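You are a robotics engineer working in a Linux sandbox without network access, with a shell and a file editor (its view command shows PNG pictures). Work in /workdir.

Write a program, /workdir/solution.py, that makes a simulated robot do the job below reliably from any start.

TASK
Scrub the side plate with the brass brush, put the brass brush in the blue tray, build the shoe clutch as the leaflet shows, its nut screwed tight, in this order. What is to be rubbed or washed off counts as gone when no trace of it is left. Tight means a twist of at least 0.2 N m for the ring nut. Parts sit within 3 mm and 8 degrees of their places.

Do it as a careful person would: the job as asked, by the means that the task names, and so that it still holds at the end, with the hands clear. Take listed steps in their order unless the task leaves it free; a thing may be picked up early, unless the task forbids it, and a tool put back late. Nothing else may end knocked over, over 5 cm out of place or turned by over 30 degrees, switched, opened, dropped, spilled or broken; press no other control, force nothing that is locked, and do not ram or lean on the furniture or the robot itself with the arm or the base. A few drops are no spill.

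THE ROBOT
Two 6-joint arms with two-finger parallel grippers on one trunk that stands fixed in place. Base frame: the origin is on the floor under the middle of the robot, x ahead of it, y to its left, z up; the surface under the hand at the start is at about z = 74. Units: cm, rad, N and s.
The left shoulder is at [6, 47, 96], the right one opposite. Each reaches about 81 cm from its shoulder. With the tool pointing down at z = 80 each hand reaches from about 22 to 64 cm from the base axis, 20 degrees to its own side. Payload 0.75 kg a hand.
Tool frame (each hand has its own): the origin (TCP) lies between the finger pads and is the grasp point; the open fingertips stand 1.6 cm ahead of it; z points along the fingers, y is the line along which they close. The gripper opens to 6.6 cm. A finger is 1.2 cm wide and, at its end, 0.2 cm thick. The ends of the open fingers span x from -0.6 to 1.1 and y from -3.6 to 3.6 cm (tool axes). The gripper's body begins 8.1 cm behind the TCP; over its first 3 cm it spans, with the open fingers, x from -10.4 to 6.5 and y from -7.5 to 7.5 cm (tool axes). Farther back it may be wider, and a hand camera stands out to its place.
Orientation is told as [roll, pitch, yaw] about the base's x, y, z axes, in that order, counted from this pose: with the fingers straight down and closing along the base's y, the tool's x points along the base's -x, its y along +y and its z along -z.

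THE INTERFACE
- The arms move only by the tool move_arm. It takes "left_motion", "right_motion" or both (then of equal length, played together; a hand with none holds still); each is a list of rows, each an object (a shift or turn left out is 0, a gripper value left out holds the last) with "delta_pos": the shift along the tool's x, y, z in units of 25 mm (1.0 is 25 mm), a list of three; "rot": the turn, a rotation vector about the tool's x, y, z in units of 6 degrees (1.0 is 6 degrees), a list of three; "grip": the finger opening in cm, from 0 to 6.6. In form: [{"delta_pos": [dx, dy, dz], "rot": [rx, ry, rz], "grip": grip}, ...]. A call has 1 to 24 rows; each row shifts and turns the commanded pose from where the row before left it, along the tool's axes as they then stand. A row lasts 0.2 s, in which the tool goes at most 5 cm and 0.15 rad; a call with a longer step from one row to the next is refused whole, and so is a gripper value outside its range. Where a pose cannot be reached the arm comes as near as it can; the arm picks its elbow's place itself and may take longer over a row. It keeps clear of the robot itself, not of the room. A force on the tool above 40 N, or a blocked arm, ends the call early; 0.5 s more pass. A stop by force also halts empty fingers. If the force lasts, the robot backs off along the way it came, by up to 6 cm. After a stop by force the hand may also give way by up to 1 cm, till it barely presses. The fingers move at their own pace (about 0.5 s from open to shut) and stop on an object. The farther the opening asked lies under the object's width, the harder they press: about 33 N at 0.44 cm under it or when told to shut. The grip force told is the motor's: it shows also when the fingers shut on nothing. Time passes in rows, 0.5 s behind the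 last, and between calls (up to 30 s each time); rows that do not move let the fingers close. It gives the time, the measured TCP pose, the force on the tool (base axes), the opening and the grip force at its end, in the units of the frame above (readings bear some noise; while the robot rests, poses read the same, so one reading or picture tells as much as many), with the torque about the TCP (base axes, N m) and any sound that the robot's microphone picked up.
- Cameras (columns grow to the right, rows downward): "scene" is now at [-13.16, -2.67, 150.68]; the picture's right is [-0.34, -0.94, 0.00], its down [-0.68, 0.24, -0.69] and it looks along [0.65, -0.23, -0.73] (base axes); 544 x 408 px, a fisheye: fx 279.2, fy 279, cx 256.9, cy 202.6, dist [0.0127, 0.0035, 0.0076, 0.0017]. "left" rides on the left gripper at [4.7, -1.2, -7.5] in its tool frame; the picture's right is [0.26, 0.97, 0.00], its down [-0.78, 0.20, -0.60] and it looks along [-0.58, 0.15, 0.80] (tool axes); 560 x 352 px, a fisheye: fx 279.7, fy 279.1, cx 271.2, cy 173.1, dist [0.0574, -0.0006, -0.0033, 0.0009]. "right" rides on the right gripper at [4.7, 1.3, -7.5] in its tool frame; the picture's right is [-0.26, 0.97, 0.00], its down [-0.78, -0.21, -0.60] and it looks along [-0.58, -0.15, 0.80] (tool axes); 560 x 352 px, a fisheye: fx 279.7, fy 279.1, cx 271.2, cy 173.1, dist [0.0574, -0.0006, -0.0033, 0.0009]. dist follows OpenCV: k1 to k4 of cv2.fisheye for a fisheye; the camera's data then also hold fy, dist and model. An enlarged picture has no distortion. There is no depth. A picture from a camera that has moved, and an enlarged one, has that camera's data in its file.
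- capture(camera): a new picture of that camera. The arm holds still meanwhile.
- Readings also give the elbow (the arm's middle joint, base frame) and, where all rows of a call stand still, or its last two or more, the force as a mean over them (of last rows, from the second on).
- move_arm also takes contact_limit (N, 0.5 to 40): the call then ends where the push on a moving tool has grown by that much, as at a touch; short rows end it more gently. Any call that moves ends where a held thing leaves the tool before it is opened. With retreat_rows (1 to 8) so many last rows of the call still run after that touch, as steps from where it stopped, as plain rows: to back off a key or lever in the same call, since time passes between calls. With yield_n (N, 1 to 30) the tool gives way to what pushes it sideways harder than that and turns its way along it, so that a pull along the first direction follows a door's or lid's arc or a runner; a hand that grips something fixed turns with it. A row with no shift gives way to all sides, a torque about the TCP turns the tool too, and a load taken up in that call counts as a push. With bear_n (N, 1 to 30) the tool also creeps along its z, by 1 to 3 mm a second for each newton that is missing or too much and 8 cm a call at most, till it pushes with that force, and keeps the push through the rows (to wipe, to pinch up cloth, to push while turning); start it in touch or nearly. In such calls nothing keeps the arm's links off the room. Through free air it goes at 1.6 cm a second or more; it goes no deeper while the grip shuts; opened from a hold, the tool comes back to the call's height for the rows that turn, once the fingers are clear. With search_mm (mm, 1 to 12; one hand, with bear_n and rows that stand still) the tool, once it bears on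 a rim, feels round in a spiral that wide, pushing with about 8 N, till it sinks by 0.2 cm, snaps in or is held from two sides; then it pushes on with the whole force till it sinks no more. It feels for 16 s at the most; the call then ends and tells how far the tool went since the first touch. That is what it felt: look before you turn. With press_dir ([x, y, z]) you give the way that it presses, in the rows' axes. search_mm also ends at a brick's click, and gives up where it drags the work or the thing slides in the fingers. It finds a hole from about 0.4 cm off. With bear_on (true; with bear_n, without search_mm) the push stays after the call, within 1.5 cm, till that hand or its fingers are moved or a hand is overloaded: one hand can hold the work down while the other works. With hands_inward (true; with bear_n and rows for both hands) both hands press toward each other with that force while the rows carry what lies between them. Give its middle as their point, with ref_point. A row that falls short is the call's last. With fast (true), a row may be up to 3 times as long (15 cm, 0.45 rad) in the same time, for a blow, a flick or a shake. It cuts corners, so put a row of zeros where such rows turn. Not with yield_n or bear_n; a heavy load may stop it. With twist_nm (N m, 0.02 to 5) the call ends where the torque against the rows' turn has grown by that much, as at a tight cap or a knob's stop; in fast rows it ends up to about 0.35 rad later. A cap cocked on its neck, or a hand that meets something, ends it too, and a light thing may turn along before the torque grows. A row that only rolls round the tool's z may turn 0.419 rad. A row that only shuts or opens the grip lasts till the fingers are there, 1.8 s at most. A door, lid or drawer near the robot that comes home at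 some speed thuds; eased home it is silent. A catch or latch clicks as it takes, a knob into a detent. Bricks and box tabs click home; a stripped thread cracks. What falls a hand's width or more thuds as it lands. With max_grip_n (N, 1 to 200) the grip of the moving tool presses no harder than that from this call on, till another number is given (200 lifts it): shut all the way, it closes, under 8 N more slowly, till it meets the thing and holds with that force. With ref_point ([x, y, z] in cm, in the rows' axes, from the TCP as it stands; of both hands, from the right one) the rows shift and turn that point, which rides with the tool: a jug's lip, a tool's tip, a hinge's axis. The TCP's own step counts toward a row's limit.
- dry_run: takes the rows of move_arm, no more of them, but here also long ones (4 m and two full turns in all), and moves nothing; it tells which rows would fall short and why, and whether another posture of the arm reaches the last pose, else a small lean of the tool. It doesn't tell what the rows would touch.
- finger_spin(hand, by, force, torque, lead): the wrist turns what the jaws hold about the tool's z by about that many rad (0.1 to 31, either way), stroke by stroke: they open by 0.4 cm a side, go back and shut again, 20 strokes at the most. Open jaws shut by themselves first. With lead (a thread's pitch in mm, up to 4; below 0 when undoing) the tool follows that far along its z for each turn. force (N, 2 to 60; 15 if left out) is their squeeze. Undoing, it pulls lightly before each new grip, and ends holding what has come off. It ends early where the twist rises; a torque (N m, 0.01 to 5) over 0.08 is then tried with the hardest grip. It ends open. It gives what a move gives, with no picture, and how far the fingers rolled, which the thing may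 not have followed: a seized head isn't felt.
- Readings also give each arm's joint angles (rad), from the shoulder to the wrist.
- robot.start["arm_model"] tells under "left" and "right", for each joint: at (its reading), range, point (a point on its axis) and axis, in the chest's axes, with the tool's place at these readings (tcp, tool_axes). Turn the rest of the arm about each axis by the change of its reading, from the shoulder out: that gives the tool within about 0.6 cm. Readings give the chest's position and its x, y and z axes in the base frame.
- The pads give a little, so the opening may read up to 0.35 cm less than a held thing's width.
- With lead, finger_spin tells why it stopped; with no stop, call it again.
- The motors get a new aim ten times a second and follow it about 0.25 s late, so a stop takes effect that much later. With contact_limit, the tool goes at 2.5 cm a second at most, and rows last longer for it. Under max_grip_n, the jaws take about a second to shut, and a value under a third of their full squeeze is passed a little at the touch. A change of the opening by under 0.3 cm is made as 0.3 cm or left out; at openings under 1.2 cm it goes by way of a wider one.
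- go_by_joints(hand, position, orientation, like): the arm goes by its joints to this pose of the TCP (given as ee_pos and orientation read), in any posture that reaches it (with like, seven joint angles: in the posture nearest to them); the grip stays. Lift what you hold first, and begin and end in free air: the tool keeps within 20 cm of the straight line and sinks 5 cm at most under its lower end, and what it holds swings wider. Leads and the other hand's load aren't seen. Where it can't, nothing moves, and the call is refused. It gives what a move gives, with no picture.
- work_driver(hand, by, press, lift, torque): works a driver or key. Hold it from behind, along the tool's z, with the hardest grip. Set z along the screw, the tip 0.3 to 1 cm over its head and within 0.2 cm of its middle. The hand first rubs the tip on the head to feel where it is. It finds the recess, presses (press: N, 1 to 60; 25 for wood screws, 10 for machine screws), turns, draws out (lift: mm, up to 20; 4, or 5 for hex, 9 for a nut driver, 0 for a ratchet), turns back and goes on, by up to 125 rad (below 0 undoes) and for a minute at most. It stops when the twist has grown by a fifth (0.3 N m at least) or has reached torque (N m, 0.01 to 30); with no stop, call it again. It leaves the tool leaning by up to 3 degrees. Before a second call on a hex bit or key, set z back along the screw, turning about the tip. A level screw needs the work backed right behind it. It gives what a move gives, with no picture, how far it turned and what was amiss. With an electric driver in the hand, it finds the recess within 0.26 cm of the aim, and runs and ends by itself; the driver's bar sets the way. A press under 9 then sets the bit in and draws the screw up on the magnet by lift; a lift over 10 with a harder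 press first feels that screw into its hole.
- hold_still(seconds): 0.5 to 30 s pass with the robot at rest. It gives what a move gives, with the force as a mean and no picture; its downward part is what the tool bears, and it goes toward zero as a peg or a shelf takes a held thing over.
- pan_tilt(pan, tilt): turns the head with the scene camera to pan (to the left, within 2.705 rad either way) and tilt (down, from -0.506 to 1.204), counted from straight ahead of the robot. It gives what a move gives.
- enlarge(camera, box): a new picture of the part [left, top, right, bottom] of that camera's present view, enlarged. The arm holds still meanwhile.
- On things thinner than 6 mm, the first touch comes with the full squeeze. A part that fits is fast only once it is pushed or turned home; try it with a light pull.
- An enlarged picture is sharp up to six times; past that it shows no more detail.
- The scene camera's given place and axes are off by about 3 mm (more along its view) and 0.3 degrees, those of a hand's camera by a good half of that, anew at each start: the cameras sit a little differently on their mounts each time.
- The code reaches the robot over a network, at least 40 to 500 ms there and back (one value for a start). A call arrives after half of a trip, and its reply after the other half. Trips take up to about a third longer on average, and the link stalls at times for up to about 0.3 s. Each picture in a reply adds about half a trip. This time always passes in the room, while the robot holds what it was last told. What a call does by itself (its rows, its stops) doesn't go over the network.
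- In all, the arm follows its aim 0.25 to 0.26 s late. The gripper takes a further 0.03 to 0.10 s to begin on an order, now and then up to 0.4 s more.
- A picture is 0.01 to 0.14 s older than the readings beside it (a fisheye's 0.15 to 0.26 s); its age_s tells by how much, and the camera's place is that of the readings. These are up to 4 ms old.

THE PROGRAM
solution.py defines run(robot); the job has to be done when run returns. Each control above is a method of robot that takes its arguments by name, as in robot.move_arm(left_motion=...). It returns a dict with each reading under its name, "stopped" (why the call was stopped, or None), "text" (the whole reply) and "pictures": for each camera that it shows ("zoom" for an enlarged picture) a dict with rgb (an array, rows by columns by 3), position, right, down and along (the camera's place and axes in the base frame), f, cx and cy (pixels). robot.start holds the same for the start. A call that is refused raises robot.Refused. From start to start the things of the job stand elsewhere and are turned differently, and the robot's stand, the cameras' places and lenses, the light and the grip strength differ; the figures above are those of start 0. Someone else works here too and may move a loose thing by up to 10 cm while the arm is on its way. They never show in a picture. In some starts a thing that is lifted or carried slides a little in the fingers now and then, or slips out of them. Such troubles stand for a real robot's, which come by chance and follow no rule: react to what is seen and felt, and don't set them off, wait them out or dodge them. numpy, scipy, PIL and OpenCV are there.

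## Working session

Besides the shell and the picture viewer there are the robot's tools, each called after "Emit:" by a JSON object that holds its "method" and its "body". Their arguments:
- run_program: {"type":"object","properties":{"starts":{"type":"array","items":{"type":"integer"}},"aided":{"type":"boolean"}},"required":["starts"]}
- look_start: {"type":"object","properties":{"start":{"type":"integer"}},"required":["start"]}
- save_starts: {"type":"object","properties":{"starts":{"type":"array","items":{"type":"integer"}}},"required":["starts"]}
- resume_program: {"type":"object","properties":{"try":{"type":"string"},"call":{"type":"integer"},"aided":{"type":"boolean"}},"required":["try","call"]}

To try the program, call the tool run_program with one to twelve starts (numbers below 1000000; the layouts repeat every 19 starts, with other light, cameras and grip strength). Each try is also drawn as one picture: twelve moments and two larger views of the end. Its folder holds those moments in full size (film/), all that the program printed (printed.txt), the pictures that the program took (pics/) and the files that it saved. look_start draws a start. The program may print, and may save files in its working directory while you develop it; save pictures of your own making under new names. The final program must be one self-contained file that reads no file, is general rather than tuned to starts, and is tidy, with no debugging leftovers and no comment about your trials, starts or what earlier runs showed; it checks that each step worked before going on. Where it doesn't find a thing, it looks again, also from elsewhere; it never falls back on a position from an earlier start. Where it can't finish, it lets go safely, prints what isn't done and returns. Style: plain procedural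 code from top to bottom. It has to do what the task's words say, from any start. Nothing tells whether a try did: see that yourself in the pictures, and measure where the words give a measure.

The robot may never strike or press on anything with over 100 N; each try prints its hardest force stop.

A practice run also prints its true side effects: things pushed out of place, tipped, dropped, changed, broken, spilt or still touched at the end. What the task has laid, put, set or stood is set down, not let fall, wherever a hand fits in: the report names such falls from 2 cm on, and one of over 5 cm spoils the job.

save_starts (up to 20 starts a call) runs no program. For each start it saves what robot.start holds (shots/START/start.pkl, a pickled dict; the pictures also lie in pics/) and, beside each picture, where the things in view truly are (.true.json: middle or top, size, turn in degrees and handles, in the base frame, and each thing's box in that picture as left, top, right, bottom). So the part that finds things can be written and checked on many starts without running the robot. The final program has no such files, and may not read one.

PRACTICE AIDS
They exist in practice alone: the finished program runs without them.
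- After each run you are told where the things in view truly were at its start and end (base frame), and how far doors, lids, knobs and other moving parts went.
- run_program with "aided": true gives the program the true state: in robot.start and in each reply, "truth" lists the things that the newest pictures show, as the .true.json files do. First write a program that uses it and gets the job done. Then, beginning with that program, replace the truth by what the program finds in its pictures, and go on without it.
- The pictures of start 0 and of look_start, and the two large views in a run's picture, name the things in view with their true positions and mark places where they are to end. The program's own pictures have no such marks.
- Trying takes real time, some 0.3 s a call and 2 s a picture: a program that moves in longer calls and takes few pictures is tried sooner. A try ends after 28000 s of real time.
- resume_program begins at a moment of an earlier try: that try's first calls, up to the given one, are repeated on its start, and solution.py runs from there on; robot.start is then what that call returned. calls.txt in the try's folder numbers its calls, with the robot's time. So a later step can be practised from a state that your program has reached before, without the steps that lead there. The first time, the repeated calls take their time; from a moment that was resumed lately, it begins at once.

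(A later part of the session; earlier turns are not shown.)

```bash
cd /workdir && cat src/d_arm.py src/y_main.py
```

```text
# ---------------------------------------------------------------- the arms
# An arm has three poses: the one sent, the one read, and the true one. Friction keeps each joint's
# reading within a band around what was sent; the hand camera tells how the true pose lies from it.

SHOULDERS = {"left": np.array([6.0, 47.0, 96.0]), "right": np.array([6.0, -47.0, 96.0])}
UPPER_ARM, FOREARM, WRIST_TO_TCP = 30.594, 30.0, 20.0
JOINT_LOW = np.array([-2.5, -1.0, 0.45, -2.3, 0.25, -3.02])
JOINT_HIGH = np.array([2.5, 1.41, 2.7, 2.3, 2.17, 3.02])
FRICTION_BAND = np.array([5.5, 30, 16, 8, 12, 8]) / 1000
RUN_UP = np.array([8, 14, 10, 18, 14, 18]) / 1000
TRUNK_FRONT = 12.0  # the wrists stay ahead of this
LIFTING_REACH = 52.0  # farther out, a shoulder can hold the drum and lower it, but not raise it
OPEN = 6.6
arms = {}
world = {}  # name -> (shape, pose) of everything on the bench or in a hand
built = {}  # name -> (shape, pose in the holder's frame) of the parts that are fitted


def other(hand):
    return HANDS[hand == "left"]


def hand_with(name):
    return next((hand for hand in HANDS if arms[hand]["holds"] == name), None)


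def joints_for(hand, poses):
    """The six joint angles for a pose or a stack of poses; the elbow is straight beyond reach."""
    wrist = poses[..., :3, 3] - WRIST_TO_TCP * poses[..., :3, 2] - SHOULDERS[hand]
    x, y, z = np.moveaxis(wrist, -1, 0)
    waist = np.arctan2(y, x)
    elbow = np.arccos(np.clip((x * x + y * y + z * z - UPPER_ARM ** 2 - FOREARM ** 2) / (2 * UPPER_ARM * FOREARM), -1, 1))
    shoulder = np.arctan2(np.hypot(x, y), z) - np.arctan2(FOREARM * np.sin(elbow), UPPER_ARM + FOREARM * np.cos(elbow))
    slope = shoulder + elbow
    along = np.stack([np.sin(slope) * np.cos(waist), np.sin(slope) * np.sin(waist), np.cos(slope)], -1)
    side = np.stack([-np.sin(waist), np.cos(waist), 0 * waist], -1)
    m = np.stack([np.cross(side, along), side, along], -2) @ poses[..., :3, :3]
    return np.stack([waist, shoulder, elbow, np.arctan2(m[..., 1, 2], m[..., 0, 2]),
                     np.arccos(np.clip(m[..., 2, 2], -1, 1)), np.arctan2(m[..., 2, 1], -m[..., 2, 0])], -1)


def pose_for(hand, joints):
    waist, shoulder, elbow, roll, pitch, spin = joints
    upper = rot_z(waist) @ rot_y(shoulder)
    lower = upper @ rot_y(elbow)
    axes = lower @ rot_z(roll) @ rot_y(pitch) @ rot_z(spin)
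    return frame(SHOULDERS[hand] + UPPER_ARM * upper[:, 2] + FOREARM * lower[:, 2] + WRIST_TO_TCP * axes[:, 2], axes)


def as_read(hand, poses):
    """What the arm reads when its tool truly is at these poses."""
    read = np.array(poses)
    read[..., :3, :3] = arms[hand]["twist"].T @ read[..., :3, :3]
    read[..., :3, 3] -= arms[hand]["offset"]
    return read


def as_true(hand, read):
    return frame(read[:3, 3] + arms[hand]["offset"], arms[hand]["twist"] @ read[:3, :3])


def tool_pose(hand):
    return as_true(hand, arms[hand]["read"])


def hand_as_thing(hand):
    return hand_shape(arms[hand]["width"]), tool_pose(hand)


def carry_along(hand):
    name = arms[hand]["holds"]
    if name:
        world[name] = (world[name][0], tool_pose(hand) @ arms[hand]["in_hand"])


def correct_hand(hand, true_pose):
    read = arms[hand]["read"]
    twist = Rotation.from_matrix(true_pose[:3, :3] @ read[:3, :3].T).as_matrix()
    arms[hand].update(offset=true_pose[:3, 3] - read[:3, 3], twist=twist)
    carry_along(hand)


def joint_room(hand, poses, bend=0.0):
    """How far (rad) the tightest joint is from its limit at these true poses; below zero beyond it.

    bend is how much more than its least the elbow is to stay bent."""
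    joints = joints_for(hand, as_read(hand, poses))
    room = np.minimum(joints - JOINT_LOW - [0, 0, bend, 0, 0, 0], JOINT_HIGH - joints) * [1, 2.5, 0.5, 1, 1, 1]
    return np.minimum(room.min(-1), (backed_off(poses, WRIST_TO_TCP)[..., 0, 3] - TRUNK_FRONT) / 16)


def strain(hand, tools):
    """How far the middle of the hand is beyond the reach at which the shoulder can raise the drum."""
    return norm((backed_off(tools, WRIST_TO_TCP / 2)[..., :3, 3] - SHOULDERS[hand])[..., :2], axis=-1) - LIFTING_REACH


def bears_drum(hand):
    return arms[hand]["holds"] == "drum" and world["drum"][1][2, 3] > BOARD_Z + 1


def take_readings(reply):
    for hand, arm in arms.items():
        axes = Rotation.from_euler("xyz", reply[hand + "_orientation"]).as_matrix() @ TOOL_DOWN
        arm.update(read=frame(reply[hand + "_ee_pos"], axes), width=reply[hand + "_grip_width"], torque=reply[hand + "_torque"])
    return reply


def wake_arms(robot):
    for hand in HANDS:
        arms[hand] = dict(twist=np.eye(3), offset=np.zeros(3), holds=None, tried=[], stop="", calibration=0.5,
                          band=FRICTION_BAND, way=np.ones(6), lag=-FRICTION_BAND / 3)
    take_readings(robot.start)
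    for hand, arm in arms.items():
        picture = robot.start["pictures"].get(hand) or robot.capture(camera=hand)["pictures"][hand]
        arm.update(sent=arm["read"], lens=picture, mount=inverse(arm["read"]) @ camera_pose(picture))
        calibrate_camera(hand, picture)


def calibrate_camera(hand, picture):
    """Place a hand's camera on its mount by the fingers that it shows."""
    arm = arms[hand]
    pose, quality = refine(picture, finger_shape(arm["width"]), arm["read"], (), (8, 6, 5, 4, 3, 2, 2), (0.3, 0.0003))
    if quality > arm["calibration"]:
        arm.update(mount=inverse(pose) @ camera_pose(picture), calibration=quality)


def between(start, end, share):
    step = turn_vector(inverse(start) @ end)
    return frame(start[:3, 3] + share * (end[:3, 3] - start[:3, 3]), start[:3, :3] @ turn(share * step))


def rows_between(start, end, stride=4.5, swing=0.14):
    step = inverse(start) @ end
    return int(max(1, np.ceil(norm(step[:3, 3]) / stride), np.ceil(norm(turn_vector(step)) / swing)))


def send(robot, hand, waypoints, **options):
    """Play waypoints (pose, opening or None) as rows. Gives whether all of them were played."""
    arm, rows = arms[hand], []
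    last, pace = arm["sent"], 0.35 if arm["holds"] == "drum" else 1.0
    for pose, opening in waypoints:
        count, start = rows_between(last, pose, 4.9 * pace, 0.148 * pace), last
        for k in range(1, count + 1):
            here = between(start, pose, k / count)
            step, last = inverse(last) @ here, here
            row = dict(delta_pos=(step[:3, 3] / 2.5).tolist(), rot=(turn_vector(step) / rad(6)).tolist())
            rows.append((row if opening is None else dict(row, grip=float(np.clip(opening, 0, OPEN))), here))
    for part in np.array_split(np.arange(len(rows)), -(-len(rows) // 24)):
        reply = take_readings(robot.move_arm(**{hand + "_motion": [rows[k][0] for k in part]}, **options))
        carry_along(hand)
        arm["stop"] = reply["stopped"] or ("out of reach" if "out of reach" in reply["text"] else "")
        if arm["stop"]:
            arm["sent"] = arm["read"]
            return False
        arm["sent"] = rows[part[-1]][1]
    return True


def follow(robot, hand, path, opening=None, **options):
    """Lead the tool through true poses, sending each joint ahead by its friction. Gives whether it got there."""
    arm, waypoints = arms[hand], []
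    last = joints_for(hand, arm["read"])
    lag = last - joints_for(hand, arm["sent"])
    for pose, joints in zip(path, joints_for(hand, as_read(hand, np.array(path)))):
        if bears_drum(hand) and strain(hand, pose) > 0:
            joints[1] = max(joints[1], last[1])
        moves = np.abs(joints - last) > 0.0004
        way = np.where(moves, np.sign(joints - last), arm["way"])
        arm.update(lag=arm["lag"] - (way != arm["way"]) * way * arm["band"], way=way)
        new_lag = np.where(moves, arm["lag"], lag)
        if not waypoints and np.abs(new_lag - lag).max() > 0.008:
            waypoints.append((pose_for(hand, last - new_lag), opening))
        lag, last = new_lag, np.where(moves, joints, last)
        waypoints.append((pose_for(hand, last - lag), opening))
    return send(robot, hand, waypoints, **options)


def has_lost_load(hand):
    return bool(arms[hand]["holds"]) and arms[hand]["width"] < 0.6


def check_load(hand):
    if has_lost_load(hand):
        raise Failed(f"the {arms[hand]['holds']} has slipped out of the {hand} hand")


def move(robot, hand, path, opening=None):
    """Follow a path through free air, and learn the friction from where the joints come to rest."""
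    arm = arms[hand]
    way, lag, start = arm["way"], arm["lag"], joints_for(hand, arm["read"])
    got_there = follow(robot, hand, path, opening)
    check_load(hand)
    if not got_there:
        raise Failed(f"the {hand} arm did not get through: {arm['stop']}")
    end = joints_for(hand, arm["read"])
    arm["lag"] = end - joints_for(hand, arm["sent"])
    turned_back = (way != arm["way"]) & (np.abs(end - start) > 0.001) & (np.abs(end - start).max() < 0.15)
    seen = np.clip(np.abs(arm["lag"] - lag), 0.6 * FRICTION_BAND, 1.5 * FRICTION_BAND)
    arm["band"] = np.where(turned_back, 0.6 * arm["band"] + 0.4 * seen, arm["band"])


def settle(robot, hand, tool, onward=-UP):
    """Come to a pose with each joint turning the way it will go on, so that friction and play repeat."""
    here, further = joints_for(hand, as_read(hand, np.array([tool, shifted(tool, onward)])))
    way = np.where(np.abs(further - here) > 0.003, np.sign(further - here), arms[hand]["way"])
    start = as_true(hand, pose_for(hand, here - way * RUN_UP - 0.3 * (further - here)))
    move(robot, hand, straight(tool_pose(hand), start) + [between(start, tool, share) for share in (0, 0.5, 0.85, 1)])


def set_grip(robot, hand, opening):
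    send(robot, hand, [(arms[hand]["sent"], opening)])


def straight(start, end, stride=1.5):
    """Poses along a straight line, slowing toward its end."""
    count = rows_between(start, end, stride, 0.08)
    return [between(start, end, 1 - (1 - k / count) ** 1.3) for k in range(1, count + 1)]


def by_joints(hand, start, end):
    """Poses along the even turning of all joints, easing out at the end."""
    first, last = joints_for(hand, as_read(hand, np.array([start, end])))
    shares = np.linspace(0, 1, 40)
    poses = [pose_for(hand, first + share * (last - first)) for share in shares]
    steps = [inverse(a) @ b for a, b in zip(poses, poses[1:])]
    rows = np.r_[0, np.cumsum([max(norm(s[:3, 3]) / 4.2, norm(turn_vector(s)) / 0.135, 1e-4) for s in steps])]
    marks = np.linspace(0, rows[-1], int(rows[-1]) + 2)
    marks = np.r_[marks[1:-1], 0.25 * marks[-2] + 0.75 * marks[-1], marks[-1]]
    return [as_true(hand, pose_for(hand, first + share * (last - first))) for share in np.interp(marks, rows, shares)]


def zoom(robot, camera, lens, point, radius):
    """An enlarged picture of what lies within radius of a point; lens is the camera's whole view."""
    height, width = lens["rgb"].shape[:2]
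    half = np.clip(radius * lens["f"] / norm(point - lens["position"]), 45, height / 2)
    u, v = np.clip(project(lens, point), half, [width - half, height - half])
    box = [int(u - half), int(v - half), int(u + half), int(v + half)]
    return seen_from(robot.enlarge(camera=camera, box=box)["pictures"]["zoom"], camera_pose(lens))


def tool_axes(heading, pitch, flipped=False):
    """Fingers down, then swung out along heading by pitch; the camera faces back unless flipped."""
    return rot_z(heading) @ rot_y(-pitch) @ TOOL_DOWN @ rot_z(np.pi * flipped)


def bearing(hand, point):
    return np.arctan2(point[1] - SHOULDERS[hand][1], point[0] - SHOULDERS[hand][0])


def park_pose(hand):
    point = np.array([28.0, 44.0 if hand == "left" else -44.0, 98.0])
    return frame(point, tool_axes(bearing(hand, point), 0))


# ---------------------------------------------------------------- the job

STEPS = (("scrubbing the side plate", scrub_plate, lambda: "scrubbing" in done),
         ("putting the brush in the tray", stow_brush, brush_is_in_tray),
         ("fitting the parts", fit_next_part, lambda: len(built) == 6),
         ("screwing the nut tight", screw_nut, lambda: "tightening" in done))


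def steps_left():
    return [(title, step) for title, step, is_done in STEPS if not is_done()]


def get_ready(robot):
    for hand in HANDS:
        move(robot, hand, by_joints(hand, tool_pose(hand), park_pose(hand)), OPEN)
        if arms[hand]["calibration"] < 0.8:
            calibrate_camera(hand, robot.capture(camera=hand)["pictures"][hand])
    robot.pan_tilt(pan=0.03, tilt=0.9)
    head["lens"] = robot.capture(camera="scene")["pictures"]["scene"]


def clear_hands(robot):
    for action, hand in itertools.product((free_hand, park), HANDS):
        with contextlib.suppress(Failed, robot.Refused):
            action(robot, hand)


def run(robot):
    """Look over the bench and do the first step that is not done, again and again; after a trouble, clear the hands first."""
    wake_arms(robot)
    troubles, went_well = 0, True
    for _ in range(40):
        try:
            if not head:
                get_ready(robot)
            if not went_well:
                clear_hands(robot)
            if not hand_with("brush"):
                for hand in HANDS:
                    park(robot, hand)
                survey(robot)
            if not steps_left() or troubles > 15:
                break
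            steps_left()[0][1](robot)
            went_well = True
            for arm in arms.values():
                arm["tried"].clear()
        except (Failed, robot.Refused) as trouble:
            print("Trouble:", trouble)
            troubles, went_well = troubles + 1, False
    else:
        clear_hands(robot)
    for doubt in doubts:
        print(f"Not sure: {doubt}.")
    print("Not done: " + ", ".join(title for title, _ in steps_left()) + "." if steps_left() else "The job is done.")
```

```bash
cd /workdir && cat src/c_vision.py src/h_scrub.py
```

```text
# ---------------------------------------------------------------- fitting shapes to pictures

def camera_pose(picture):
    axes = np.c_[picture["right"], picture["down"], picture["along"]]
    return frame(picture["position"], Rotation.from_matrix(axes).as_matrix())


def seen_from(picture, pose):
    """The same picture with its camera put at another pose."""
    return dict(picture, position=pose[:3, 3], right=pose[:3, 0], down=pose[:3, 1], along=pose[:3, 2])


def project(picture, points):
    d = np.asarray(points, float) - picture["position"]
    x, y, z = d @ picture["right"], d @ picture["down"], d @ picture["along"]
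    if picture.get("model") == "fisheye":
        r = np.maximum(np.hypot(x, y), 1e-9)
        t = np.arctan2(r, z)
        scale = t * np.polyval(np.r_[picture["dist"][::-1], 1], t * t) / r
    else:
        scale = 1 / np.maximum(z, 0.5)
    return np.stack([picture["cx"] + picture["f"] * x * scale,
                     picture["cy"] + picture.get("fy", picture["f"]) * y * scale], -1)


def on_plane(picture, pixels, z):
    """The points at height z that pixels of an enlarged picture show."""
    across = (np.asarray(pixels) - [picture["cx"], picture["cy"]]) / picture["f"]
    rays = across @ np.array([picture["right"], picture["down"]]) + picture["along"]
    return picture["position"] + rays * (z - picture["position"][2]) / rays[..., 2:]


def sample(image, pixels):
    pixels = pixels.astype(np.float32)
    return cv2.remap(image, pixels[..., 0], pixels[..., 1], cv2.INTER_LINEAR, borderMode=cv2.BORDER_REPLICATE)


def smooth(picture, sigma=1.0):
    key = ("smooth", sigma)
    if key not in picture:
        picture[key] = cv2.GaussianBlur(16 * np.sqrt(picture["rgb"].astype(np.float32) + 4), (0, 0), sigma)
    return picture[key]


def tints(picture):
    """How much redder and how much bluer than green each pixel is."""
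    if "tints" not in picture:
        logs = np.log(cv2.GaussianBlur(picture["rgb"].astype(np.float32), (0, 0), 0.7) + 6)
        picture["tints"] = logs[..., 0] - logs[..., 1], logs[..., 2] - logs[..., 1]
    return picture["tints"]


def painted(picture, clouds, margin=0):
    """The pixels within the outline of any of these clouds of points, or within a margin of it."""
    mask = np.zeros(picture["rgb"].shape[:2], np.uint8)
    for points in clouds:
        cv2.fillConvexPoly(mask, cv2.convexHull(np.round(project(picture, points)).astype(np.int32)), 1)
    return cv2.dilate(mask, np.ones((2 * margin + 1,) * 2)) > 0


def colour_match(picture, thing, pose):
    """How well the outline of the brush or the tray agrees with what has its colour there (0 to 1)."""
    red, blue = tints(picture)
    hulls = apply(pose, thing["hulls"])
    near = painted(picture, hulls, 20) & ~picture.get("mask", np.False_)
    sheen = (picture["rgb"][..., 0] > 200) & (red > 0.1) & (blue < -0.3 * red) & (blue > -0.9 * red)
    coloured = sheen | (red > 0.42) & (blue < -0.2)
    if thing is TRAY:
        near, coloured = near & (red < 0.3), (red < -0.15) & (blue > 0.25)
    inside, coloured = painted(picture, hulls)[near], coloured[near]
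    return (inside & coloured).sum() / max((inside | coloured).sum(), 1)


def edge_maps(picture, blur):
    """For eight directions, how clearly an edge runs near each pixel (0 to 1)."""
    key = ("edges", blur)
    if key not in picture:
        image = smooth(picture, 1.2)
        gx, gy = cv2.Sobel(image, -1, 1, 0) / 8, cv2.Sobel(image, -1, 0, 1) / 8
        xx, xy, yy = (gx * gx).sum(2), (gx * gy).sum(2), (gy * gy).sum(2)
        maps = []
        for a in np.arange(8, dtype=np.float32) * np.float32(np.pi / 8):
            c, s = np.cos(a), np.sin(a)
            across = np.maximum(c * c * xx + 2 * c * s * xy + s * s * yy, 0)
            g = np.maximum(np.sqrt(across) - 1.5 * np.sqrt(np.maximum(xx + yy - across, 0)) - 0.4, 0)
            maps.append(cv2.GaussianBlur(g / (g + 2.5), (0, 0), blur))
        picture[key] = np.array(maps)
    return picture[key]


RAY_STEPS = np.r_[0.06, 0.11, 0.18, np.arange(0.28, 2, 0.15), np.arange(2.1, 11, 0.3)]


def in_sight(picture, points, things):
    """Which points the camera sees, past the things (shape, pose) and the picture's own mask."""
    pixels = project(picture, points)
    height, width = picture["rgb"].shape[:2]
    seen = (pixels > 3).all(1) & (pixels < [width - 4, height - 4]).all(1)
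    if "mask" in picture:
        seen[seen] = ~picture["mask"][pixels[seen, 1].astype(int), pixels[seen, 0].astype(int)]
    for thing, pose in things:
        own, eye = apply(inverse(pose), points[seen]), apply(inverse(pose), picture["position"])
        rays = (eye - own) / norm(eye - own, axis=1)[:, None]
        path = (own[:, None] + RAY_STEPS[:, None] * rays[:, None]).astype(np.float32)
        seen[seen] = clearance(thing, path).min(1) > -0.015
    return seen


def visible_edges(picture, thing, pose, others=()):
    eye = apply(inverse(pose), picture["position"])
    edges = [thing["edges"]]
    for x, y, _, radius, _, _, bottom, top in thing["rods"]:
        facing = np.degrees(np.arctan2(eye[1] - y, eye[0] - x))
        spread = np.degrees(np.arccos(min(1, radius / np.hypot(eye[0] - x, eye[1] - y))))
        for foot in (polar(radius, facing + side * spread) + [x, y, 0] for side in (-1, 1)):
            edges.append(line(foot + bottom * UP, foot + top * UP))
    edges = np.vstack(edges)
    return edges[in_sight(picture, apply(pose, edges[:, :3]), [(thing, pose), *others])]


def edge_pixels(picture, edges, pose):
    """Where edge points fall in the picture, and the directions across them."""
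    pixels = project(picture, apply(pose, edges[:, :3]))
    along = project(picture, apply(pose, edges[:, :3] + 0.01 * edges[:, 3:])) - pixels
    return pixels, along[:, ::-1] * [-1, 1] / np.maximum(norm(along, axis=1), 1e-9)[:, None]


def best_shift(picture, thing, pose, edges, reach, stride):
    """Slide a pose across the view by up to reach pixels to where its edges match best."""
    maps = edge_maps(picture, max(1.0, 0.8 * stride))
    pixels, across = edge_pixels(picture, edges, pose)
    bins = np.round(np.arctan2(across[:, 1], across[:, 0]) * 8 / np.pi).astype(int) % 8
    steps = np.arange(-(reach // stride), reach // stride + 1).astype(int) * stride
    u = np.clip(np.round(pixels[:, :1]).astype(int) + steps, 0, maps.shape[2] - 1)
    v = np.clip(np.round(pixels[:, 1:]).astype(int) + steps, 0, maps.shape[1] - 1)
    votes = maps[bins[:, None, None], v[:, :, None], u[:, None, :]].mean(0)
    row, column = np.unravel_index(votes.argmax(), votes.shape)
    depth = (apply(pose, thing["middle"]) - picture["position"]) @ picture["along"]
    shift = (steps[column] * picture["right"] + steps[row] * picture["down"]) * depth / picture["f"]
    return shifted(pose, shift), votes.max()


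def nearest_edges(picture, pixels, across, reach):
    """For each point, how far across its edge the picture's edge lies, and how clear that is."""
    offsets = np.arange(-reach - 1, reach + 1.01, 0.5)
    path = pixels[:, None] + offsets[:, None] * across[:, None]
    along = across[:, None, ::-1] * [-1, 1]
    profile = sum(sample(smooth(picture), path + k * along) for k in (-2, 0, 2)) / 3
    slope = norm(profile[:, 2:] - profile[:, :-2], axis=2)
    before, here, after, offsets = slope[:, :-2], slope[:, 1:-1], slope[:, 2:], offsets[2:-2]
    merit = here / (here + 5) * ((here >= after) & (here > before)) * np.exp(-(offsets / reach) ** 2)
    at = (np.arange(len(pixels)), merit.argmax(1))
    bend = np.minimum(before[at] - 2 * here[at] + after[at], -1e-6)
    offset = offsets[at[1]] + 0.25 * np.clip((before[at] - after[at]) / bend, -1, 1)
    return offset, here[at] ** 2 / (here[at] ** 2 + 9) * (merit[at] > 0)


def refine(picture, thing, pose, others=(), reaches=(8, 6, 4, 3, 2, 2), slack=(1.0, 0.1), edges=None):
    """Pull a pose onto the picture's edges; slack is how far (cm, rad) it is expected to be off.

    Gives the pose and the share of the visible edge points that lie on an edge of the picture.
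    From close by, the brush and the tray keep their roll, which a piece of them hardly shows."""
    prior, stiffness = pose, np.diag(np.repeat(1 / np.array(slack, float), 6 // len(slack)) ** 2)
    if "hulls" in thing and norm(pose[:3, 3] - picture["position"]) < 28:
        stiffness[3:, 3:] += 1e6 * np.outer(pose[:3, 0], pose[:3, 0])
    for step, reach in enumerate(reaches):
        if edges is None or step == len(reaches) // 2:
            edges = visible_edges(picture, thing, pose, others)
        if len(edges) < 20:
            return prior, 0.0
        pixels, across = edge_pixels(picture, edges, pose)
        offset, clear = nearest_edges(picture, pixels, across, reach)
        points, middle = apply(pose, edges[:, :3]), apply(pose, thing["middle"])
        pull = np.stack([((project(picture, points + 0.001 * axis) - pixels) * across).sum(1) / 0.001
                         for axis in np.eye(3)], 1)
        jacobian = np.c_[pull, np.cross(points - middle, pull)]
        drift = np.r_[middle - apply(prior, thing["middle"]), turn_vector(pose @ inverse(prior))]
        change = np.zeros(6)
        for width in reach * np.array([0.7, 0.4, 0.3, 0.25, 0.25]):
            weight = 0.3 * clear / (1 + ((offset - jacobian @ change) / width) ** 2) ** 2
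            change = np.linalg.solve(jacobian.T @ (weight[:, None] * jacobian) + stiffness,
                                     jacobian.T @ (weight * offset) - stiffness @ drift)
        pose = shifted(turned_about(pose, middle, change[3:]), change[:3])
    return pose, float(np.mean(clear * np.exp(-((offset - jacobian @ change) / 1.2) ** 2)))


def fit(picture, thing, guesses, reach, others=(), slack=(1.0, 0.1), keep=3):
    """The best fit of a shape near any of the guessed poses, up to reach cm across the view, and its quality.

    The plate's holes are too small to draw the fit to them from far, so it is tried at several yaws."""
    def judged(pose, quality):
        return pose, 0.4 * quality + 0.6 * colour_match(picture, thing, pose) ** 2 if "hulls" in thing else quality

    scale = picture["f"] / norm(apply(guesses[0], thing["middle"]) - picture["position"])
    stride = int(np.clip(reach * scale / 12, 2, 5))
    rough = []
    for guess in guesses:
        edges = visible_edges(picture, dict(thing, edges=thing["edges"][::2]), guess, others)
        if len(edges) >= 20:
            rough.append(judged(*best_shift(picture, thing, guess, edges, reach * scale, stride)))
    rough.sort(key=lambda found: -found[1])
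    fine = [judged(*refine(picture, thing, pose, others, (3 * stride, 2 * stride, 6, 4, 3, 2, 2), slack))
            for pose, _ in rough[:keep]]
    best = max(fine, key=lambda found: found[1], default=(guesses[0], 0.0))
    if thing is PLATE:
        spins = [refine(picture, thing, best[0] @ frame(axes=rot_z(rad(a))), others, (6, 4, 3, 2, 2), slack) for a in (-12, -8, -4, 4, 8, 12)]
        best = max(best, *spins, key=lambda found: found[1] - 0.03 * (found is not best))
    return best


# ---------------------------------------------------------------- scrubbing

SECTORS = np.arange(30, 390, 60)
scrubbing = dict(owed=np.full(len(SECTORS), 2), radii=[4.0, 3.9, 3.5, 4.2, 3.7, 4.0, 3.4], rust_tint=None)
done, doubts = set(), []


def brush_on_plate(azimuth, yaw, rise, side=0.0):
    """The bristles on the plate's ring at an azimuth; with the same yaw, the handle lies across the centre."""
    axes = rot_z(rad(yaw))
    point = pose_of("plate")[:3, 3] + polar(scrubbing["radii"][0], azimuth, 0.2 + rise) + polar(side, azimuth + 90)
    return frame(point - axes @ BRISTLES, axes)


def plate_face(robot):
    """Points of the plate's face as the head sees them, with their tint (red against blue) and brightness in %."""
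    picture = zoom(robot, "scene", head["lens"], middle_of("plate"), 7)
    pose, quality = fit(picture, PLATE, spun(PLATE, pose_of("plate")), 1.5, (), (0.5, 0.5, 0.1, 0.02, 0.02, 0.1))
    if quality < CLEAR_ENOUGH["plate"] or lean_of(pose) > rad(5):
        raise Failed("the plate does not lie as it did")
    world["plate"] = (PLATE, pose)
    grid = np.array(list(itertools.product(np.arange(-4.6, 4.7, 0.1), np.arange(-4.6, 4.7, 0.1), [0.2])))
    from_holes = norm(grid[:, None, :2] - np.array(HOLES["plate"])[:, :2], axis=2).min(1)
    points = apply(pose, grid[(np.abs(norm(grid, axis=1) - 3.35) < 1.15) & (from_holes > 0.8)])
    logs = 100 * np.log(cv2.GaussianBlur(picture["rgb"].astype(np.float32), (0, 0), 2.5) + 1)
    colours = sample(logs, project(picture, points)[None])[0]
    return points - pose[:3, 3], colours[:, 0] - colours[:, 2], colours.mean(1)


def rusty_sectors(robot):
    """Which sectors of the plate show rust: browner than bare steel, or darker than their surroundings."""
    points, tint, brightness = plate_face(robot)
    x, y = points[:, :2].T
    terms, keep = np.c_[np.ones(len(x)), x, y, x * x, x * y, y * y], np.ones(len(x), bool)
    for _ in range(4):
        shade = brightness - terms @ np.linalg.lstsq(terms[keep], brightness[keep], rcond=None)[0]
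        keep = shade > -2
    rusty = (tint > min(scrubbing["rust_tint"] - 15, np.percentile(tint, 10) + 3)) | (shade < -4)
    off = np.abs(wrap(np.degrees(np.arctan2(y, x))[rusty] - SECTORS[:, None], 360))
    return (off < 36).sum(1) >= 15


def scrub_sector(robot, hand, azimuth, yaw):
    """Feel for the plate with the bristles and rub to and fro along its ring."""
    def tool(rise, side=0.0):
        return brush_on_plate(azimuth, yaw, rise, side) @ inverse(arms[hand]["in_hand"])

    move(robot, hand, by_joints(hand, tool_pose(hand), tool(1.2)))
    look_at(robot, hand, "plate", 0.8)
    for depth in (0.45, 0.85, 1.25):
        follow(robot, hand, straight(tool_pose(hand), tool(-depth), 0.6))
        touch = (tool_pose(hand) - tool(0))[2, 3]
        if touch + depth > 0.3:
            break
    check_load(hand)
    rubbed = follow(robot, hand, [tool(touch - 0.4, side) for side in 2.4 * np.sin(np.pi / 3 * np.arange(1, 25))])
    check_load(hand)
    go(robot, hand, raised_by(tool_pose(hand), 1.5))
    return rubbed


def scrub_plate(robot):
    """Scrub sector by sector, round after round, till each has had a further pass after it looked clean."""
    for name in ("plate", "brush"):
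        search_for(robot, name)
    if lean_of(pose_of("plate")) > rad(5):
        return put_down(robot, *fetch(robot, "plate", free_spots("plate"), FLAT_PLATE_GRASPS, 3.0))
    if scrubbing["rust_tint"] is None:
        scrubbing["rust_tint"] = np.median(plate_face(robot)[1])
    goals = [brush_on_plate(a, a, 0.5) for a in range(0, 360, 30)]
    hand, _ = fetch(robot, "brush", goals, SCRUBBING_GRASP, 3.0, [min(HANDS, key=lambda h: norm(SHOULDERS[h] - middle_of("plate")))])
    owed, radii = scrubbing["owed"], scrubbing["radii"]

    def tool(azimuth, yaw, rise):
        return brush_on_plate(azimuth, yaw, rise) @ inverse(arms[hand]["in_hand"])

    neutral = min(range(0, 360, 3), key=lambda a: abs(joints_for(hand, as_read(hand, tool(a, a, 0)))[5]))
    angles = wrap(SECTORS - neutral, 360)
    while owed.any() and len(radii) > 1:
        for count, k in enumerate([k for k in np.argsort(angles) if owed[k]]):
            azimuth, yaw = neutral + angles[k], neutral + np.clip(angles[k], -158, 158)
            if not count:
                travel(robot, hand, tool(azimuth, yaw, 3.0))
                look_at(robot, hand, "plate", 2.5)
            owed[k] -= scrub_sector(robot, hand, azimuth, yaw)
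        travel(robot, hand, shifted(tool(neutral, neutral, 5.0), [-4, 16 * np.sign(SHOULDERS[hand][1]), 0]))
        owed[rusty_sectors(robot)] = 2
        radii.pop(0)
    if owed.any():
        doubts.append("the side plate may still show a trace of rust")
    done.add("scrubbing")


def brush_is_in_tray():
    """Whether the brush was laid in the tray and has not been seen elsewhere since."""
    if "brush laid" not in done or "brush" not in world:
        return "brush laid" in done
    x, y, z = apply(inverse(pose_of("tray")) @ pose_of("brush"), [(-8.5, 0, 1.7), (8.5, 0, 1.7)]).T
    return not hand_with("brush") and np.abs(x).max() < 10.05 and np.abs(y).max() < 3.3 and z.max() < 3.6


def stow_brush(robot):
    search_for(robot, "brush")
    goals = [pose_of("tray") @ frame((0, 0, 0.45), rot_z(rad(a)) @ rot_y(rad(-3))) for a in (0, 180)]
    hand = hand_with("brush")
    if hand:
        goal = max(goals, key=lambda goal: joint_room(hand, goal @ inverse(arms[hand]["in_hand"])))
    else:
        hand, goal = fetch(robot, "brush", goals, GRASPS["brush"], 4.0)
    travel(robot, hand, load_to(hand, raised_by(goal, 4)))
    look_at(robot, hand, "tray", 2.0)
    put_down(robot, hand, goal)
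    done.add("brush laid")
```

```bash
cd /workdir && cat src/e_survey.py
```

```text
# ---------------------------------------------------------------- surveying the bench
# A view is a camera that stands still: a function that enlarges a place, and the pictures taken so far.

SHOES = ("shoe 1", "shoe 2", "shoe 3")
LOOSE = {"brush": BRUSH, **dict.fromkeys(SHOES, SHOE), "plate": PLATE, "drum": DRUM, "nut": NUT}
UPRIGHT, OVERTURNED = np.eye(3), rot_x(np.pi)
WAYS_TO_LIE = {
    "shoe": [UPRIGHT, OVERTURNED, rot_x(np.pi / 2) @ rot_z(rad(52)), rot_x(-np.pi / 2) @ rot_z(rad(52))],
    "nut": [UPRIGHT, rot_x(np.pi / 2)],
    "drum": [UPRIGHT, OVERTURNED],
    "plate": [UPRIGHT],
    "brush": [UPRIGHT, rot_x(np.pi / 2), rot_x(-np.pi / 2), OVERTURNED],
}
PLATE_SEAT, DRUM_SEAT, THREAD_TOP = DISC_TOP + SHOE_HEIGHT, 3.4, 9.2
NUT_SEAT = DRUM_SEAT + DRUM_HEIGHT
head = {}
last_seen = {}


def pose_of(name):
    return world[name][1]


def middle_of(name):
    return apply(pose_of(name), world[name][0]["middle"])


def missing(names):
    return [name for name in names if name not in world and name not in built]


def things_near(point, radius, but=()):
    return [(thing, pose) for name, (thing, pose) in world.items()
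            if name not in but and norm(apply(pose, thing["middle"]) - point) < radius + thing["radius"]]


def gap_to(things, points):
    gaps = [clearance(thing, apply(inverse(pose), points)) for thing, pose in things]
    return np.min(gaps, 0) if gaps else np.full(points.shape[:-1], np.inf)


def posed_at(thing, point, axes):
    return frame(point - axes @ thing["middle"], axes)


def on_holder(z, degrees=0.0):
    return pose_of("holder") @ frame(z * UP, rot_z(rad(degrees)))


def seats_for(name):
    """Where a part may go now; nowhere before its turn."""
    if name in SHOES:
        taken = [yaw_of(seat) for _, seat in built.values()]
        return [on_holder(DISC_TOP, a) for a in (0, 120, 240) if all(abs(wrap(rad(a) - b)) > 1 for b in taken)]
    turn_and_height = {"plate": (3, PLATE_SEAT), "drum": (4, DRUM_SEAT), "nut": (5, THREAD_TOP)}.get(name)
    return [on_holder(turn_and_height[1])] if turn_and_height and turn_and_height[0] == len(built) else []


def assembly_shape():
    """The holder with the parts that are built onto it, as one shape."""
    edges, rings, rods = [HOLDER["edges"]], HOLDER["rings"][:2], list(HOLDER["rods"])
    for part, seat in built.values():
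        angle, z = np.degrees(yaw_of(seat)), seat[2, 3]
        edges.append(np.c_[apply(seat, part["edges"][:, :3]), part["edges"][:, 3:] @ seat[:3, :3].T])
        (rods if part["rods"] else rings).extend(tuple(np.add(ring, (0, 0, 0, 0, angle, angle, z, z))) for ring in part["rings"])
    return shape("holder", edges, HOLDER["middle"], HOLDER["radius"], rings, HOLDER["boxes"], rods)


def count_as_built(name, seat):
    world.pop(name, None)
    built[name] = (LOOSE[name], inverse(pose_of("holder")) @ seat)
    world["holder"] = (assembly_shape(), pose_of("holder"))


def count_as_loose(name):
    part, seat = built.pop(name)
    world.update({"holder": (assembly_shape(), pose_of("holder")), name: (part, pose_of("holder") @ seat)})


def brought_to_rest(thing, pose, direction, supports):
    """Slide a pose along a direction to where it touches the supports, if possible on all sides of its middle."""
    slides, skin = np.arange(-5, 5, 0.05), apply(pose, thing["skin"])
    gaps, gaps_below = (gap_to(supports, skin + slides[:, None, None] * direction - down * UP) for down in (0, 0.1))
    spread = (skin - apply(pose, thing["middle"])) @ np.array([polar(1, a) for a in range(0, 360, 30)]).T
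    borne = (gaps < 0.35) & (gaps_below < gaps - 0.05)
    topples = np.where(borne[..., None], spread, -9).max(1).min(1) < -0.5
    return shifted(pose, slides[np.argmin(np.abs(gaps.min(1)) + 0.45 * topples + 0.03 * np.abs(slides))] * direction)


def colour_masks(picture):
    red, blue = tints(picture)
    wood = (np.abs(red - 0.18) < 0.12) & (np.abs(blue + 0.28) < 0.11)
    bright = picture["rgb"][..., 0] > 100
    if wood.sum() > 1000:
        red, blue = red - np.median(red[wood]) + 0.18, blue - np.median(blue[wood]) - 0.28
        bright = picture["rgb"][..., 0] > 0.8 * np.median(picture["rgb"][wood, 0])
    grey = (red > -0.07) & (red < 0.12) & (np.abs(blue - 0.07) < 0.115)
    return dict(wood=wood, green=(red < -0.08) & (blue < 0), red=(red > 0.5) & (blue > -0.25), grey=grey,
                blue=(red < -0.35) & (blue > 0.45), orange=(red > 0.45) & (blue < -0.25) & bright,
                plate=grey | ((red > -0.07) & (red < 0.25) & (np.abs(blue + 0.02) < 0.15)))


def bench_mask(picture, back=19.5):
    """The pixels that show the board and the table around it, so far back, without the basket."""
    pixels = np.dstack(np.meshgrid(*map(np.arange, picture["rgb"].shape[1::-1])))
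    x, y, _ = np.moveaxis(apply(inverse(pose_of("board")), on_plane(picture, pixels, BOARD_Z + 1)), -1, 0)
    return (x > -25) & (x < back) & (y > -48) & (y < 44) & ((y < 27.5) | (x < 0)) & ~picture.get("mask", np.False_)


def patches(picture, mask, z, least):
    """The patches of a mask that cover at least so many cm2 at height z, largest first: (area, points, core)."""
    mask = cv2.morphologyEx(mask.astype(np.uint8), cv2.MORPH_OPEN, np.ones((3, 3)))
    (count, labels), depth, found = cv2.connectedComponents(mask), cv2.distanceTransform(mask, cv2.DIST_L2, 5), []
    for label in range(1, count):
        pixels = np.argwhere(labels == label)[:, ::-1]
        corners = on_plane(picture, pixels.mean(0) + [[0, 0], [1, 0], [0, 1]], z)
        area = len(pixels) * norm(np.cross(corners[1] - corners[0], corners[2] - corners[0]))
        if area >= least:
            points = on_plane(picture, pixels, z)
            found.append((area, points, points[depth[labels == label].argmax()]))
    return sorted(found, key=lambda patch: -patch[0])


def main_patch(picture, mask, z, least):
    """The points of the largest patch and of those near it, or None."""
    found = [points for _, points, _ in patches(picture, mask, z, least)]
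    return np.vstack([points for points in found if norm(points.mean(0) - found[0].mean(0)) < 14]) if found else None


def outline_of(points):
    """The middle of the least rectangle around points, and the direction of its long side."""
    (x, y), (length, width), degrees = cv2.minAreaRect(points[:, :2].astype(np.float32))
    return np.array([x, y, points[0, 2]]), rad(degrees + 90 * (width > length))


def is_plausible(picture, thing, pose):
    """Whether a fit lies on the bench, is no shoe that is known, and holds more in its outline than bare bench."""
    masks, middle = colour_masks(picture), apply(pose, thing["middle"])
    bare, outline = masks["wood"] | masks["green"], painted(picture, [apply(pose, thing["skin"])], 2)
    if thing is SHOE:
        known = [*world.values(), *((part, pose_of("holder") @ seat) for part, seat in built.values())]
        sights = [apply(place, SHOE["middle"]) - picture["position"] for part, place in known if part is SHOE]
        if any(norm(np.cross(sight, unit(middle - picture["position"]))) < 1.2 for sight in sights):
            return False
    return bare[outline].mean() < 0.7 and gap_to(things_near(middle, 0) if thing is SHOE else [world["surroundings"]], middle) > 0.2


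def head_view(robot):
    return (lambda point, radius: zoom(robot, "scene", head["lens"], point, radius)), []


def close_up(view, point, radius):
    """An enlarged picture of a place; an earlier one of this view serves if it shows it."""
    enlarge, pictures = view
    for picture in pictures:
        pixel, margin = project(picture, point), radius * picture["f"] / norm(point - picture["position"])
        if (pixel > margin).all() and (pixel < np.array(picture["rgb"].shape[1::-1]) - margin).all():
            return picture
    pictures.append(enlarge(point, radius))
    return pictures[-1]


def fit_standing(picture, thing, point, yaws, z, others=()):
    guesses = [frame([point[0], point[1], z], rot_z(yaw)) for yaw in yaws]
    pose, quality = fit(picture, thing, guesses, 2.5, others, (1, 1, 1, 0.01, 0.01, 0.15))
    middle = on_plane(picture, project(picture, apply(pose, thing["middle"])), z + thing["middle"][2])
    return posed_at(thing, middle, rot_z(yaw_of(pose))), quality


def lying_poses(thing, point):
    """Groups of poses in which a loose thing may lie at a point, the likeliest first."""
    tips = [turn(polar(rad(24 if thing is not PLATE else 11), azimuth)) for azimuth in range(0, 360, 60)]
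    ways = WAYS_TO_LIE[thing["name"]]
    for some_ways, some_tips in itertools.product((ways[:1], ways[1:]), ([UPRIGHT], tips)):
        yield [posed_at(thing, point, tip @ rot_z(rad(yaw)) @ way) for way in some_ways for tip in some_tips
               for yaw in range(0, 120 if thing is PLATE else 360, 360 if thing["period"] == 0 and abs(way[2, 2]) > 0.5 else 15)]


def brush_poses(picture, points):
    """Poses that put the ends of the brush on the ends of its patch."""
    centre, yaw = outline_of(points)
    reach = (points - centre) @ polar(1, np.degrees(yaw))
    ends = project(picture, [points[reach < reach.min() + 0.6].mean(0), points[reach > reach.max() - 0.6].mean(0)])
    lines = []
    for rise, (tail, tip) in itertools.product(np.arange(-3.2, 3.3, 0.8), (ends, ends[::-1])):
        tail, tip = on_plane(picture, tail, centre[2] - rise), on_plane(picture, tip, centre[2] + rise)
        axes = rot_z(np.arctan2(*(tip - tail)[1::-1])) @ rot_y(-np.arcsin(unit(tip - tail)[2]))
        lines.append((abs(norm(tip - tail) - 16.6) + 0.1 * abs(rise), frame((tail + tip) / 2, axes)))
    return [[pose @ frame(axes=rot_x(rad(roll))) @ frame(-1.7 * UP) for roll in np.arange(0, 360, 22.5)
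             for _, pose in sorted(lines, key=lambda found: found[0])[:10]]]


def flat_on_board(picture, pose):
    """The pose in which the brush looks as in this one, but lies on the board: on its tail and bristles, a side or its back."""
    way, heights = max(zip(WAYS_TO_LIE["brush"], ((0.35, 2.0), (0.8, 0.7), (0.8, 0.7), (1.35, 1.35))), key=lambda lie: lie[0][2] @ pose[2, :3])
    tail, tip = (on_plane(picture, project(picture, apply(pose, [x, 0, 1.68])), BOARD_Z + z) for x, z in zip((-8.5, 8.5), heights))
    axes = rot_z(np.arctan2(*(tip - tail)[1::-1])) @ rot_y(-np.arcsin(unit(tip - tail)[2])) @ way
    return frame((tail + tip) / 2, axes) @ frame(-1.68 * UP)


def fit_lying(picture, thing, groups, reach, keep):
    """Fit a loose thing from groups of guesses till one fits well, and let it rest on what is under it."""
    best, near = (None, 0.0), []
    for guesses in groups:
        if guesses and best[1] < 0.72:
            near = things_near(apply(guesses[0], thing["middle"]), thing["radius"] + 3, but=["surroundings", "board"])
            best = max(best, fit(picture, thing, guesses, reach, near, (1.0, 0.3), keep), key=lambda found: found[1])
    if best[0] is None:
        return best
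    sight = unit(apply(best[0], thing["middle"]) - picture["position"])
    supports = [(dict(support, rings=[ring for ring in support["rings"] if ring[3] > 1]), pose) for support, pose in near]
    pose = brought_to_rest(thing, best[0], sight, supports + [world["board"]])
    resting = refine(picture, thing, pose, near, (4, 3, 2, 2), (0.15, 0.3))
    if thing is BRUSH and norm((pose - best[0])[:3, 3]) > 1.2:
        flat = refine(picture, thing, flat_on_board(picture, best[0]), near, (6, 4, 3, 2, 2), (0.3, 0.3, 0.1, 0.01, 0.01, 0.03))
        return flat if flat[1] > resting[1] - 0.1 else resting
    return resting


def find_fixtures(view, overview):
    """Find the board, the holder and the tray."""
    masks = colour_masks(overview)
    if "board" not in world:
        grid = np.dstack(np.meshgrid(np.arange(10, 90, 0.5), np.arange(-50, 60, 0.5), [BOARD_Z], indexing="ij"))
        wood = sample(masks["wood"] - np.float32(2) * masks["green"], project(overview, grid))
        cover = cv2.boxFilter(wood, -1, (104, 64), borderType=cv2.BORDER_CONSTANT)
        pose, quality = fit_standing(overview, BOARD, grid[cover > cover.max() - 0.003].mean(0), [0], BOARD_Z)
        if quality < 0.4:
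            raise Failed("the board is not clear to see")
        world.update(board=(BOARD, pose), surroundings=(surroundings_shape(pose), pose))
    for name, thing, colour in (("holder", assembly_shape(), "red"), ("tray", TRAY, "blue")):
        points = main_patch(overview, masks[colour] & bench_mask(overview), BOARD_Z + 1.3, 12)
        if points is None:
            raise Failed(f"the {name} is not in sight")
        point, yaw = outline_of(points)
        yaws = [yaw] if thing is TRAY else yaw + np.pi / 2 * np.arange(4)
        if name in world:
            yaws = [min(yaws, key=lambda a: abs(wrap(a - yaw_of(pose_of(name)))))]
        picture = close_up(view, point + 2 * UP, 11)
        pose, quality = fit_standing(picture, thing, point, yaws, BOARD_Z)
        if name in world:
            again = fit_standing(picture, thing, pose_of(name)[:3, 3], [yaw_of(pose_of(name))], BOARD_Z)
            pose, quality = max(again, (pose, quality), key=lambda found: found[1])
        if name == "holder" and name in world and quality < 0.45:
            cover = [(DRUM, frame([point[0], point[1], BOARD_Z + z])) for z in (3, 5.5, 8)]
            pose, quality = max(fit_standing(picture, thing, point, yaws, BOARD_Z, cover), (pose, quality), key=lambda found: found[1])
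        if quality < 0.3:
            raise Failed(f"the {name} is not clear to see")
        world[name] = (thing, pose)


def spun(thing, pose):
    """A pose, with the turns that a fit would not find by itself: the plate's yaw and the brush's roll."""
    if thing is BRUSH:
        level = rot_z(yaw_of(pose)) @ rot_y(-np.arcsin(pose[2, 0]))
        return [posed_at(thing, apply(pose, thing["middle"]), level @ way) for way in WAYS_TO_LIE["brush"]]
    return [pose @ frame(axes=rot_z(rad(yaw))) for yaw in (range(-60, 60, 15) if thing is PLATE else [0])]


def fit_above(picture, thing, seat, rises):
    """Fit a part that is straight above a seat by one of the rises. Gives that rise and its turn, or None."""
    guesses = [raised_by(pose, rise) for rise in rises[::6] for pose in spun(thing, seat)]
    pose, quality = fit(picture, thing, guesses, 0.3, [world["holder"]], (0.3, 0.05), 5)
    track = project(picture, apply(seat, thing["middle"]) + rises[:, None] * UP)
    off = norm(track - project(picture, apply(pose, thing["middle"])), axis=1) * norm(seat[:3, 3] - picture["position"]) / picture["f"]
    return (rises[off.argmin()], pose[:3, :3]) if quality > 0.5 and off.min() < (0.6 if thing is DRUM else 0.25) else None


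def find_on_holder(view, name):
    """Look for a part in its seat, where it counts as built, or stuck on its way there."""
    thing, picture = LOOSE[name], close_up(view, middle_of("holder") + 2 * UP, 10)
    lowest, highest, play = (-1.2, 1.3, 0.45) if thing is NUT else (0, 6.8 if thing is DRUM else 5.2, 0.25)
    for seat in seats_for(name):
        found = fit_above(picture, thing, seat, np.arange(lowest, highest, 0.05))
        if found:
            rise, axes = found
            change = turn_vector(seat[:3, :3].T @ axes) * [1, 1, thing["period"] != 0]
            if abs(rise) < play and norm(change) < rad(8):
                return count_as_built(name, seat)
            world[name] = (thing, posed_at(thing, apply(seat, thing["middle"]) + rise * UP, axes))
            return


def find_again(view, name):
    """Look for a thing where it was last known to be."""
    thing, pose = LOOSE[name], last_seen[name]
    if norm((pose - pose_of("holder"))[:2, 3]) < 6:
        find_on_holder(view, name)
    if missing([name]):
        pose, quality = fit_lying(close_up(view, apply(pose, thing["middle"]), thing["radius"] + 2), thing, [spun(thing, pose)], 1.0, 4)
        if quality > 0.62:
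            world[name] = (thing, pose)


def find_at(view, names, seeds):
    """Look for things of one shape at these points."""
    thing, fits = LOOSE[names[0]], []
    for seed in seeds:
        if sum(quality > 0.72 for _, quality in fits) < len(names):
            picture = close_up(view, seed, thing["radius"] + 2)
            pose, quality = fit_lying(picture, thing, lying_poses(thing, seed), 2.0, 5)
            if quality > 0.55 and is_plausible(picture, thing, pose):
                same = [k for k, (found, _) in enumerate(fits) if norm(apply(pose - found, thing["middle"])) < 1.5]
                fits.append(max([(pose, quality)] + [fits.pop(k) for k in same[::-1]], key=lambda found: found[1]))
    for name, (pose, _) in zip(names, sorted(fits, key=lambda found: -found[1])):
        world[name] = (thing, pose)


def find_by_patches(view, overview, mask, names, area):
    """Look for things of one shape, each covering about that area, in the patches of a mask."""
    known = [apply(pose, thing["skin"]) for thing, pose in things_near(O, np.inf, but=["board", "surroundings", "tray", "holder"])]
    on_base = world["holder"][0]["skin"][:, 2] > 1.35
    mask = mask & ~painted(overview, known + [apply(pose_of("holder"), world["holder"][0]["skin"][on_base])], 2)
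    found, seeds = patches(overview, mask, BOARD_Z + LOOSE[names[0]]["middle"][2] - 0.2, 0.3 * area), []
    for size, points, core in sorted(found, key=lambda patch: abs(np.log(patch[0] / area)))[:6]:
        count, criteria = int(np.clip(round(size / area), 1, 5)), (cv2.TERM_CRITERIA_MAX_ITER, 10, 0)
        centres = cv2.kmeans(points.astype(np.float32), count, None, criteria, 2, cv2.KMEANS_PP_CENTERS)[2].astype(float)
        seeds += list(centres) + [core] * bool(norm(centres - core, axis=1).min() > 1.5)
    find_at(view, names, seeds)


def find_loose(view, overview):
    """Look for all the things that are missing."""
    for name in missing(last_seen):
        find_again(view, name)
    if missing(["plate"]):
        stand = apply(pose_of("board"), PLATE_STAND)
        pose, quality = fit_standing(close_up(view, stand, 7), PLATE, stand, rad(np.arange(0, 120, 15)), stand[2])
        if quality > 0.45 and norm(pose[:3, 3] - stand) < 0.8:
            world["plate"] = (PLATE, pose)
    masks = colour_masks(overview)
    points = main_patch(overview, masks["orange"] & bench_mask(overview), BOARD_Z + 1.6, 2)
    if missing(["brush"]) and points is not None:
        pose, quality = fit_lying(close_up(view, outline_of(points)[0], 11), BRUSH, brush_poses(overview, points), 0.6, 24)
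        if quality > 0.4:
            world["brush"] = (BRUSH, pose)
    kinds = ((["drum"], "grey", 105), (["plate"], "plate", 60), (SHOES, "grey", 16), (["nut"], "grey", 7))
    for back, (names, colour, area) in itertools.product((16, 20), kinds):
        if missing(names):
            find_by_patches(view, overview, masks[colour] & bench_mask(overview, back), missing(names), area)


def survey(robot):
    """See from the head where everything is that is not held or built in. The arms must be parked."""
    for name in LOOSE:
        if name in world and not hand_with(name):
            last_seen[name] = world.pop(name)[1]
    view = head_view(robot)
    overview = view[0](np.array([44.0, 0.0, BOARD_Z]), 42)
    find_fixtures(view, overview)
    find_loose(view, overview)
```

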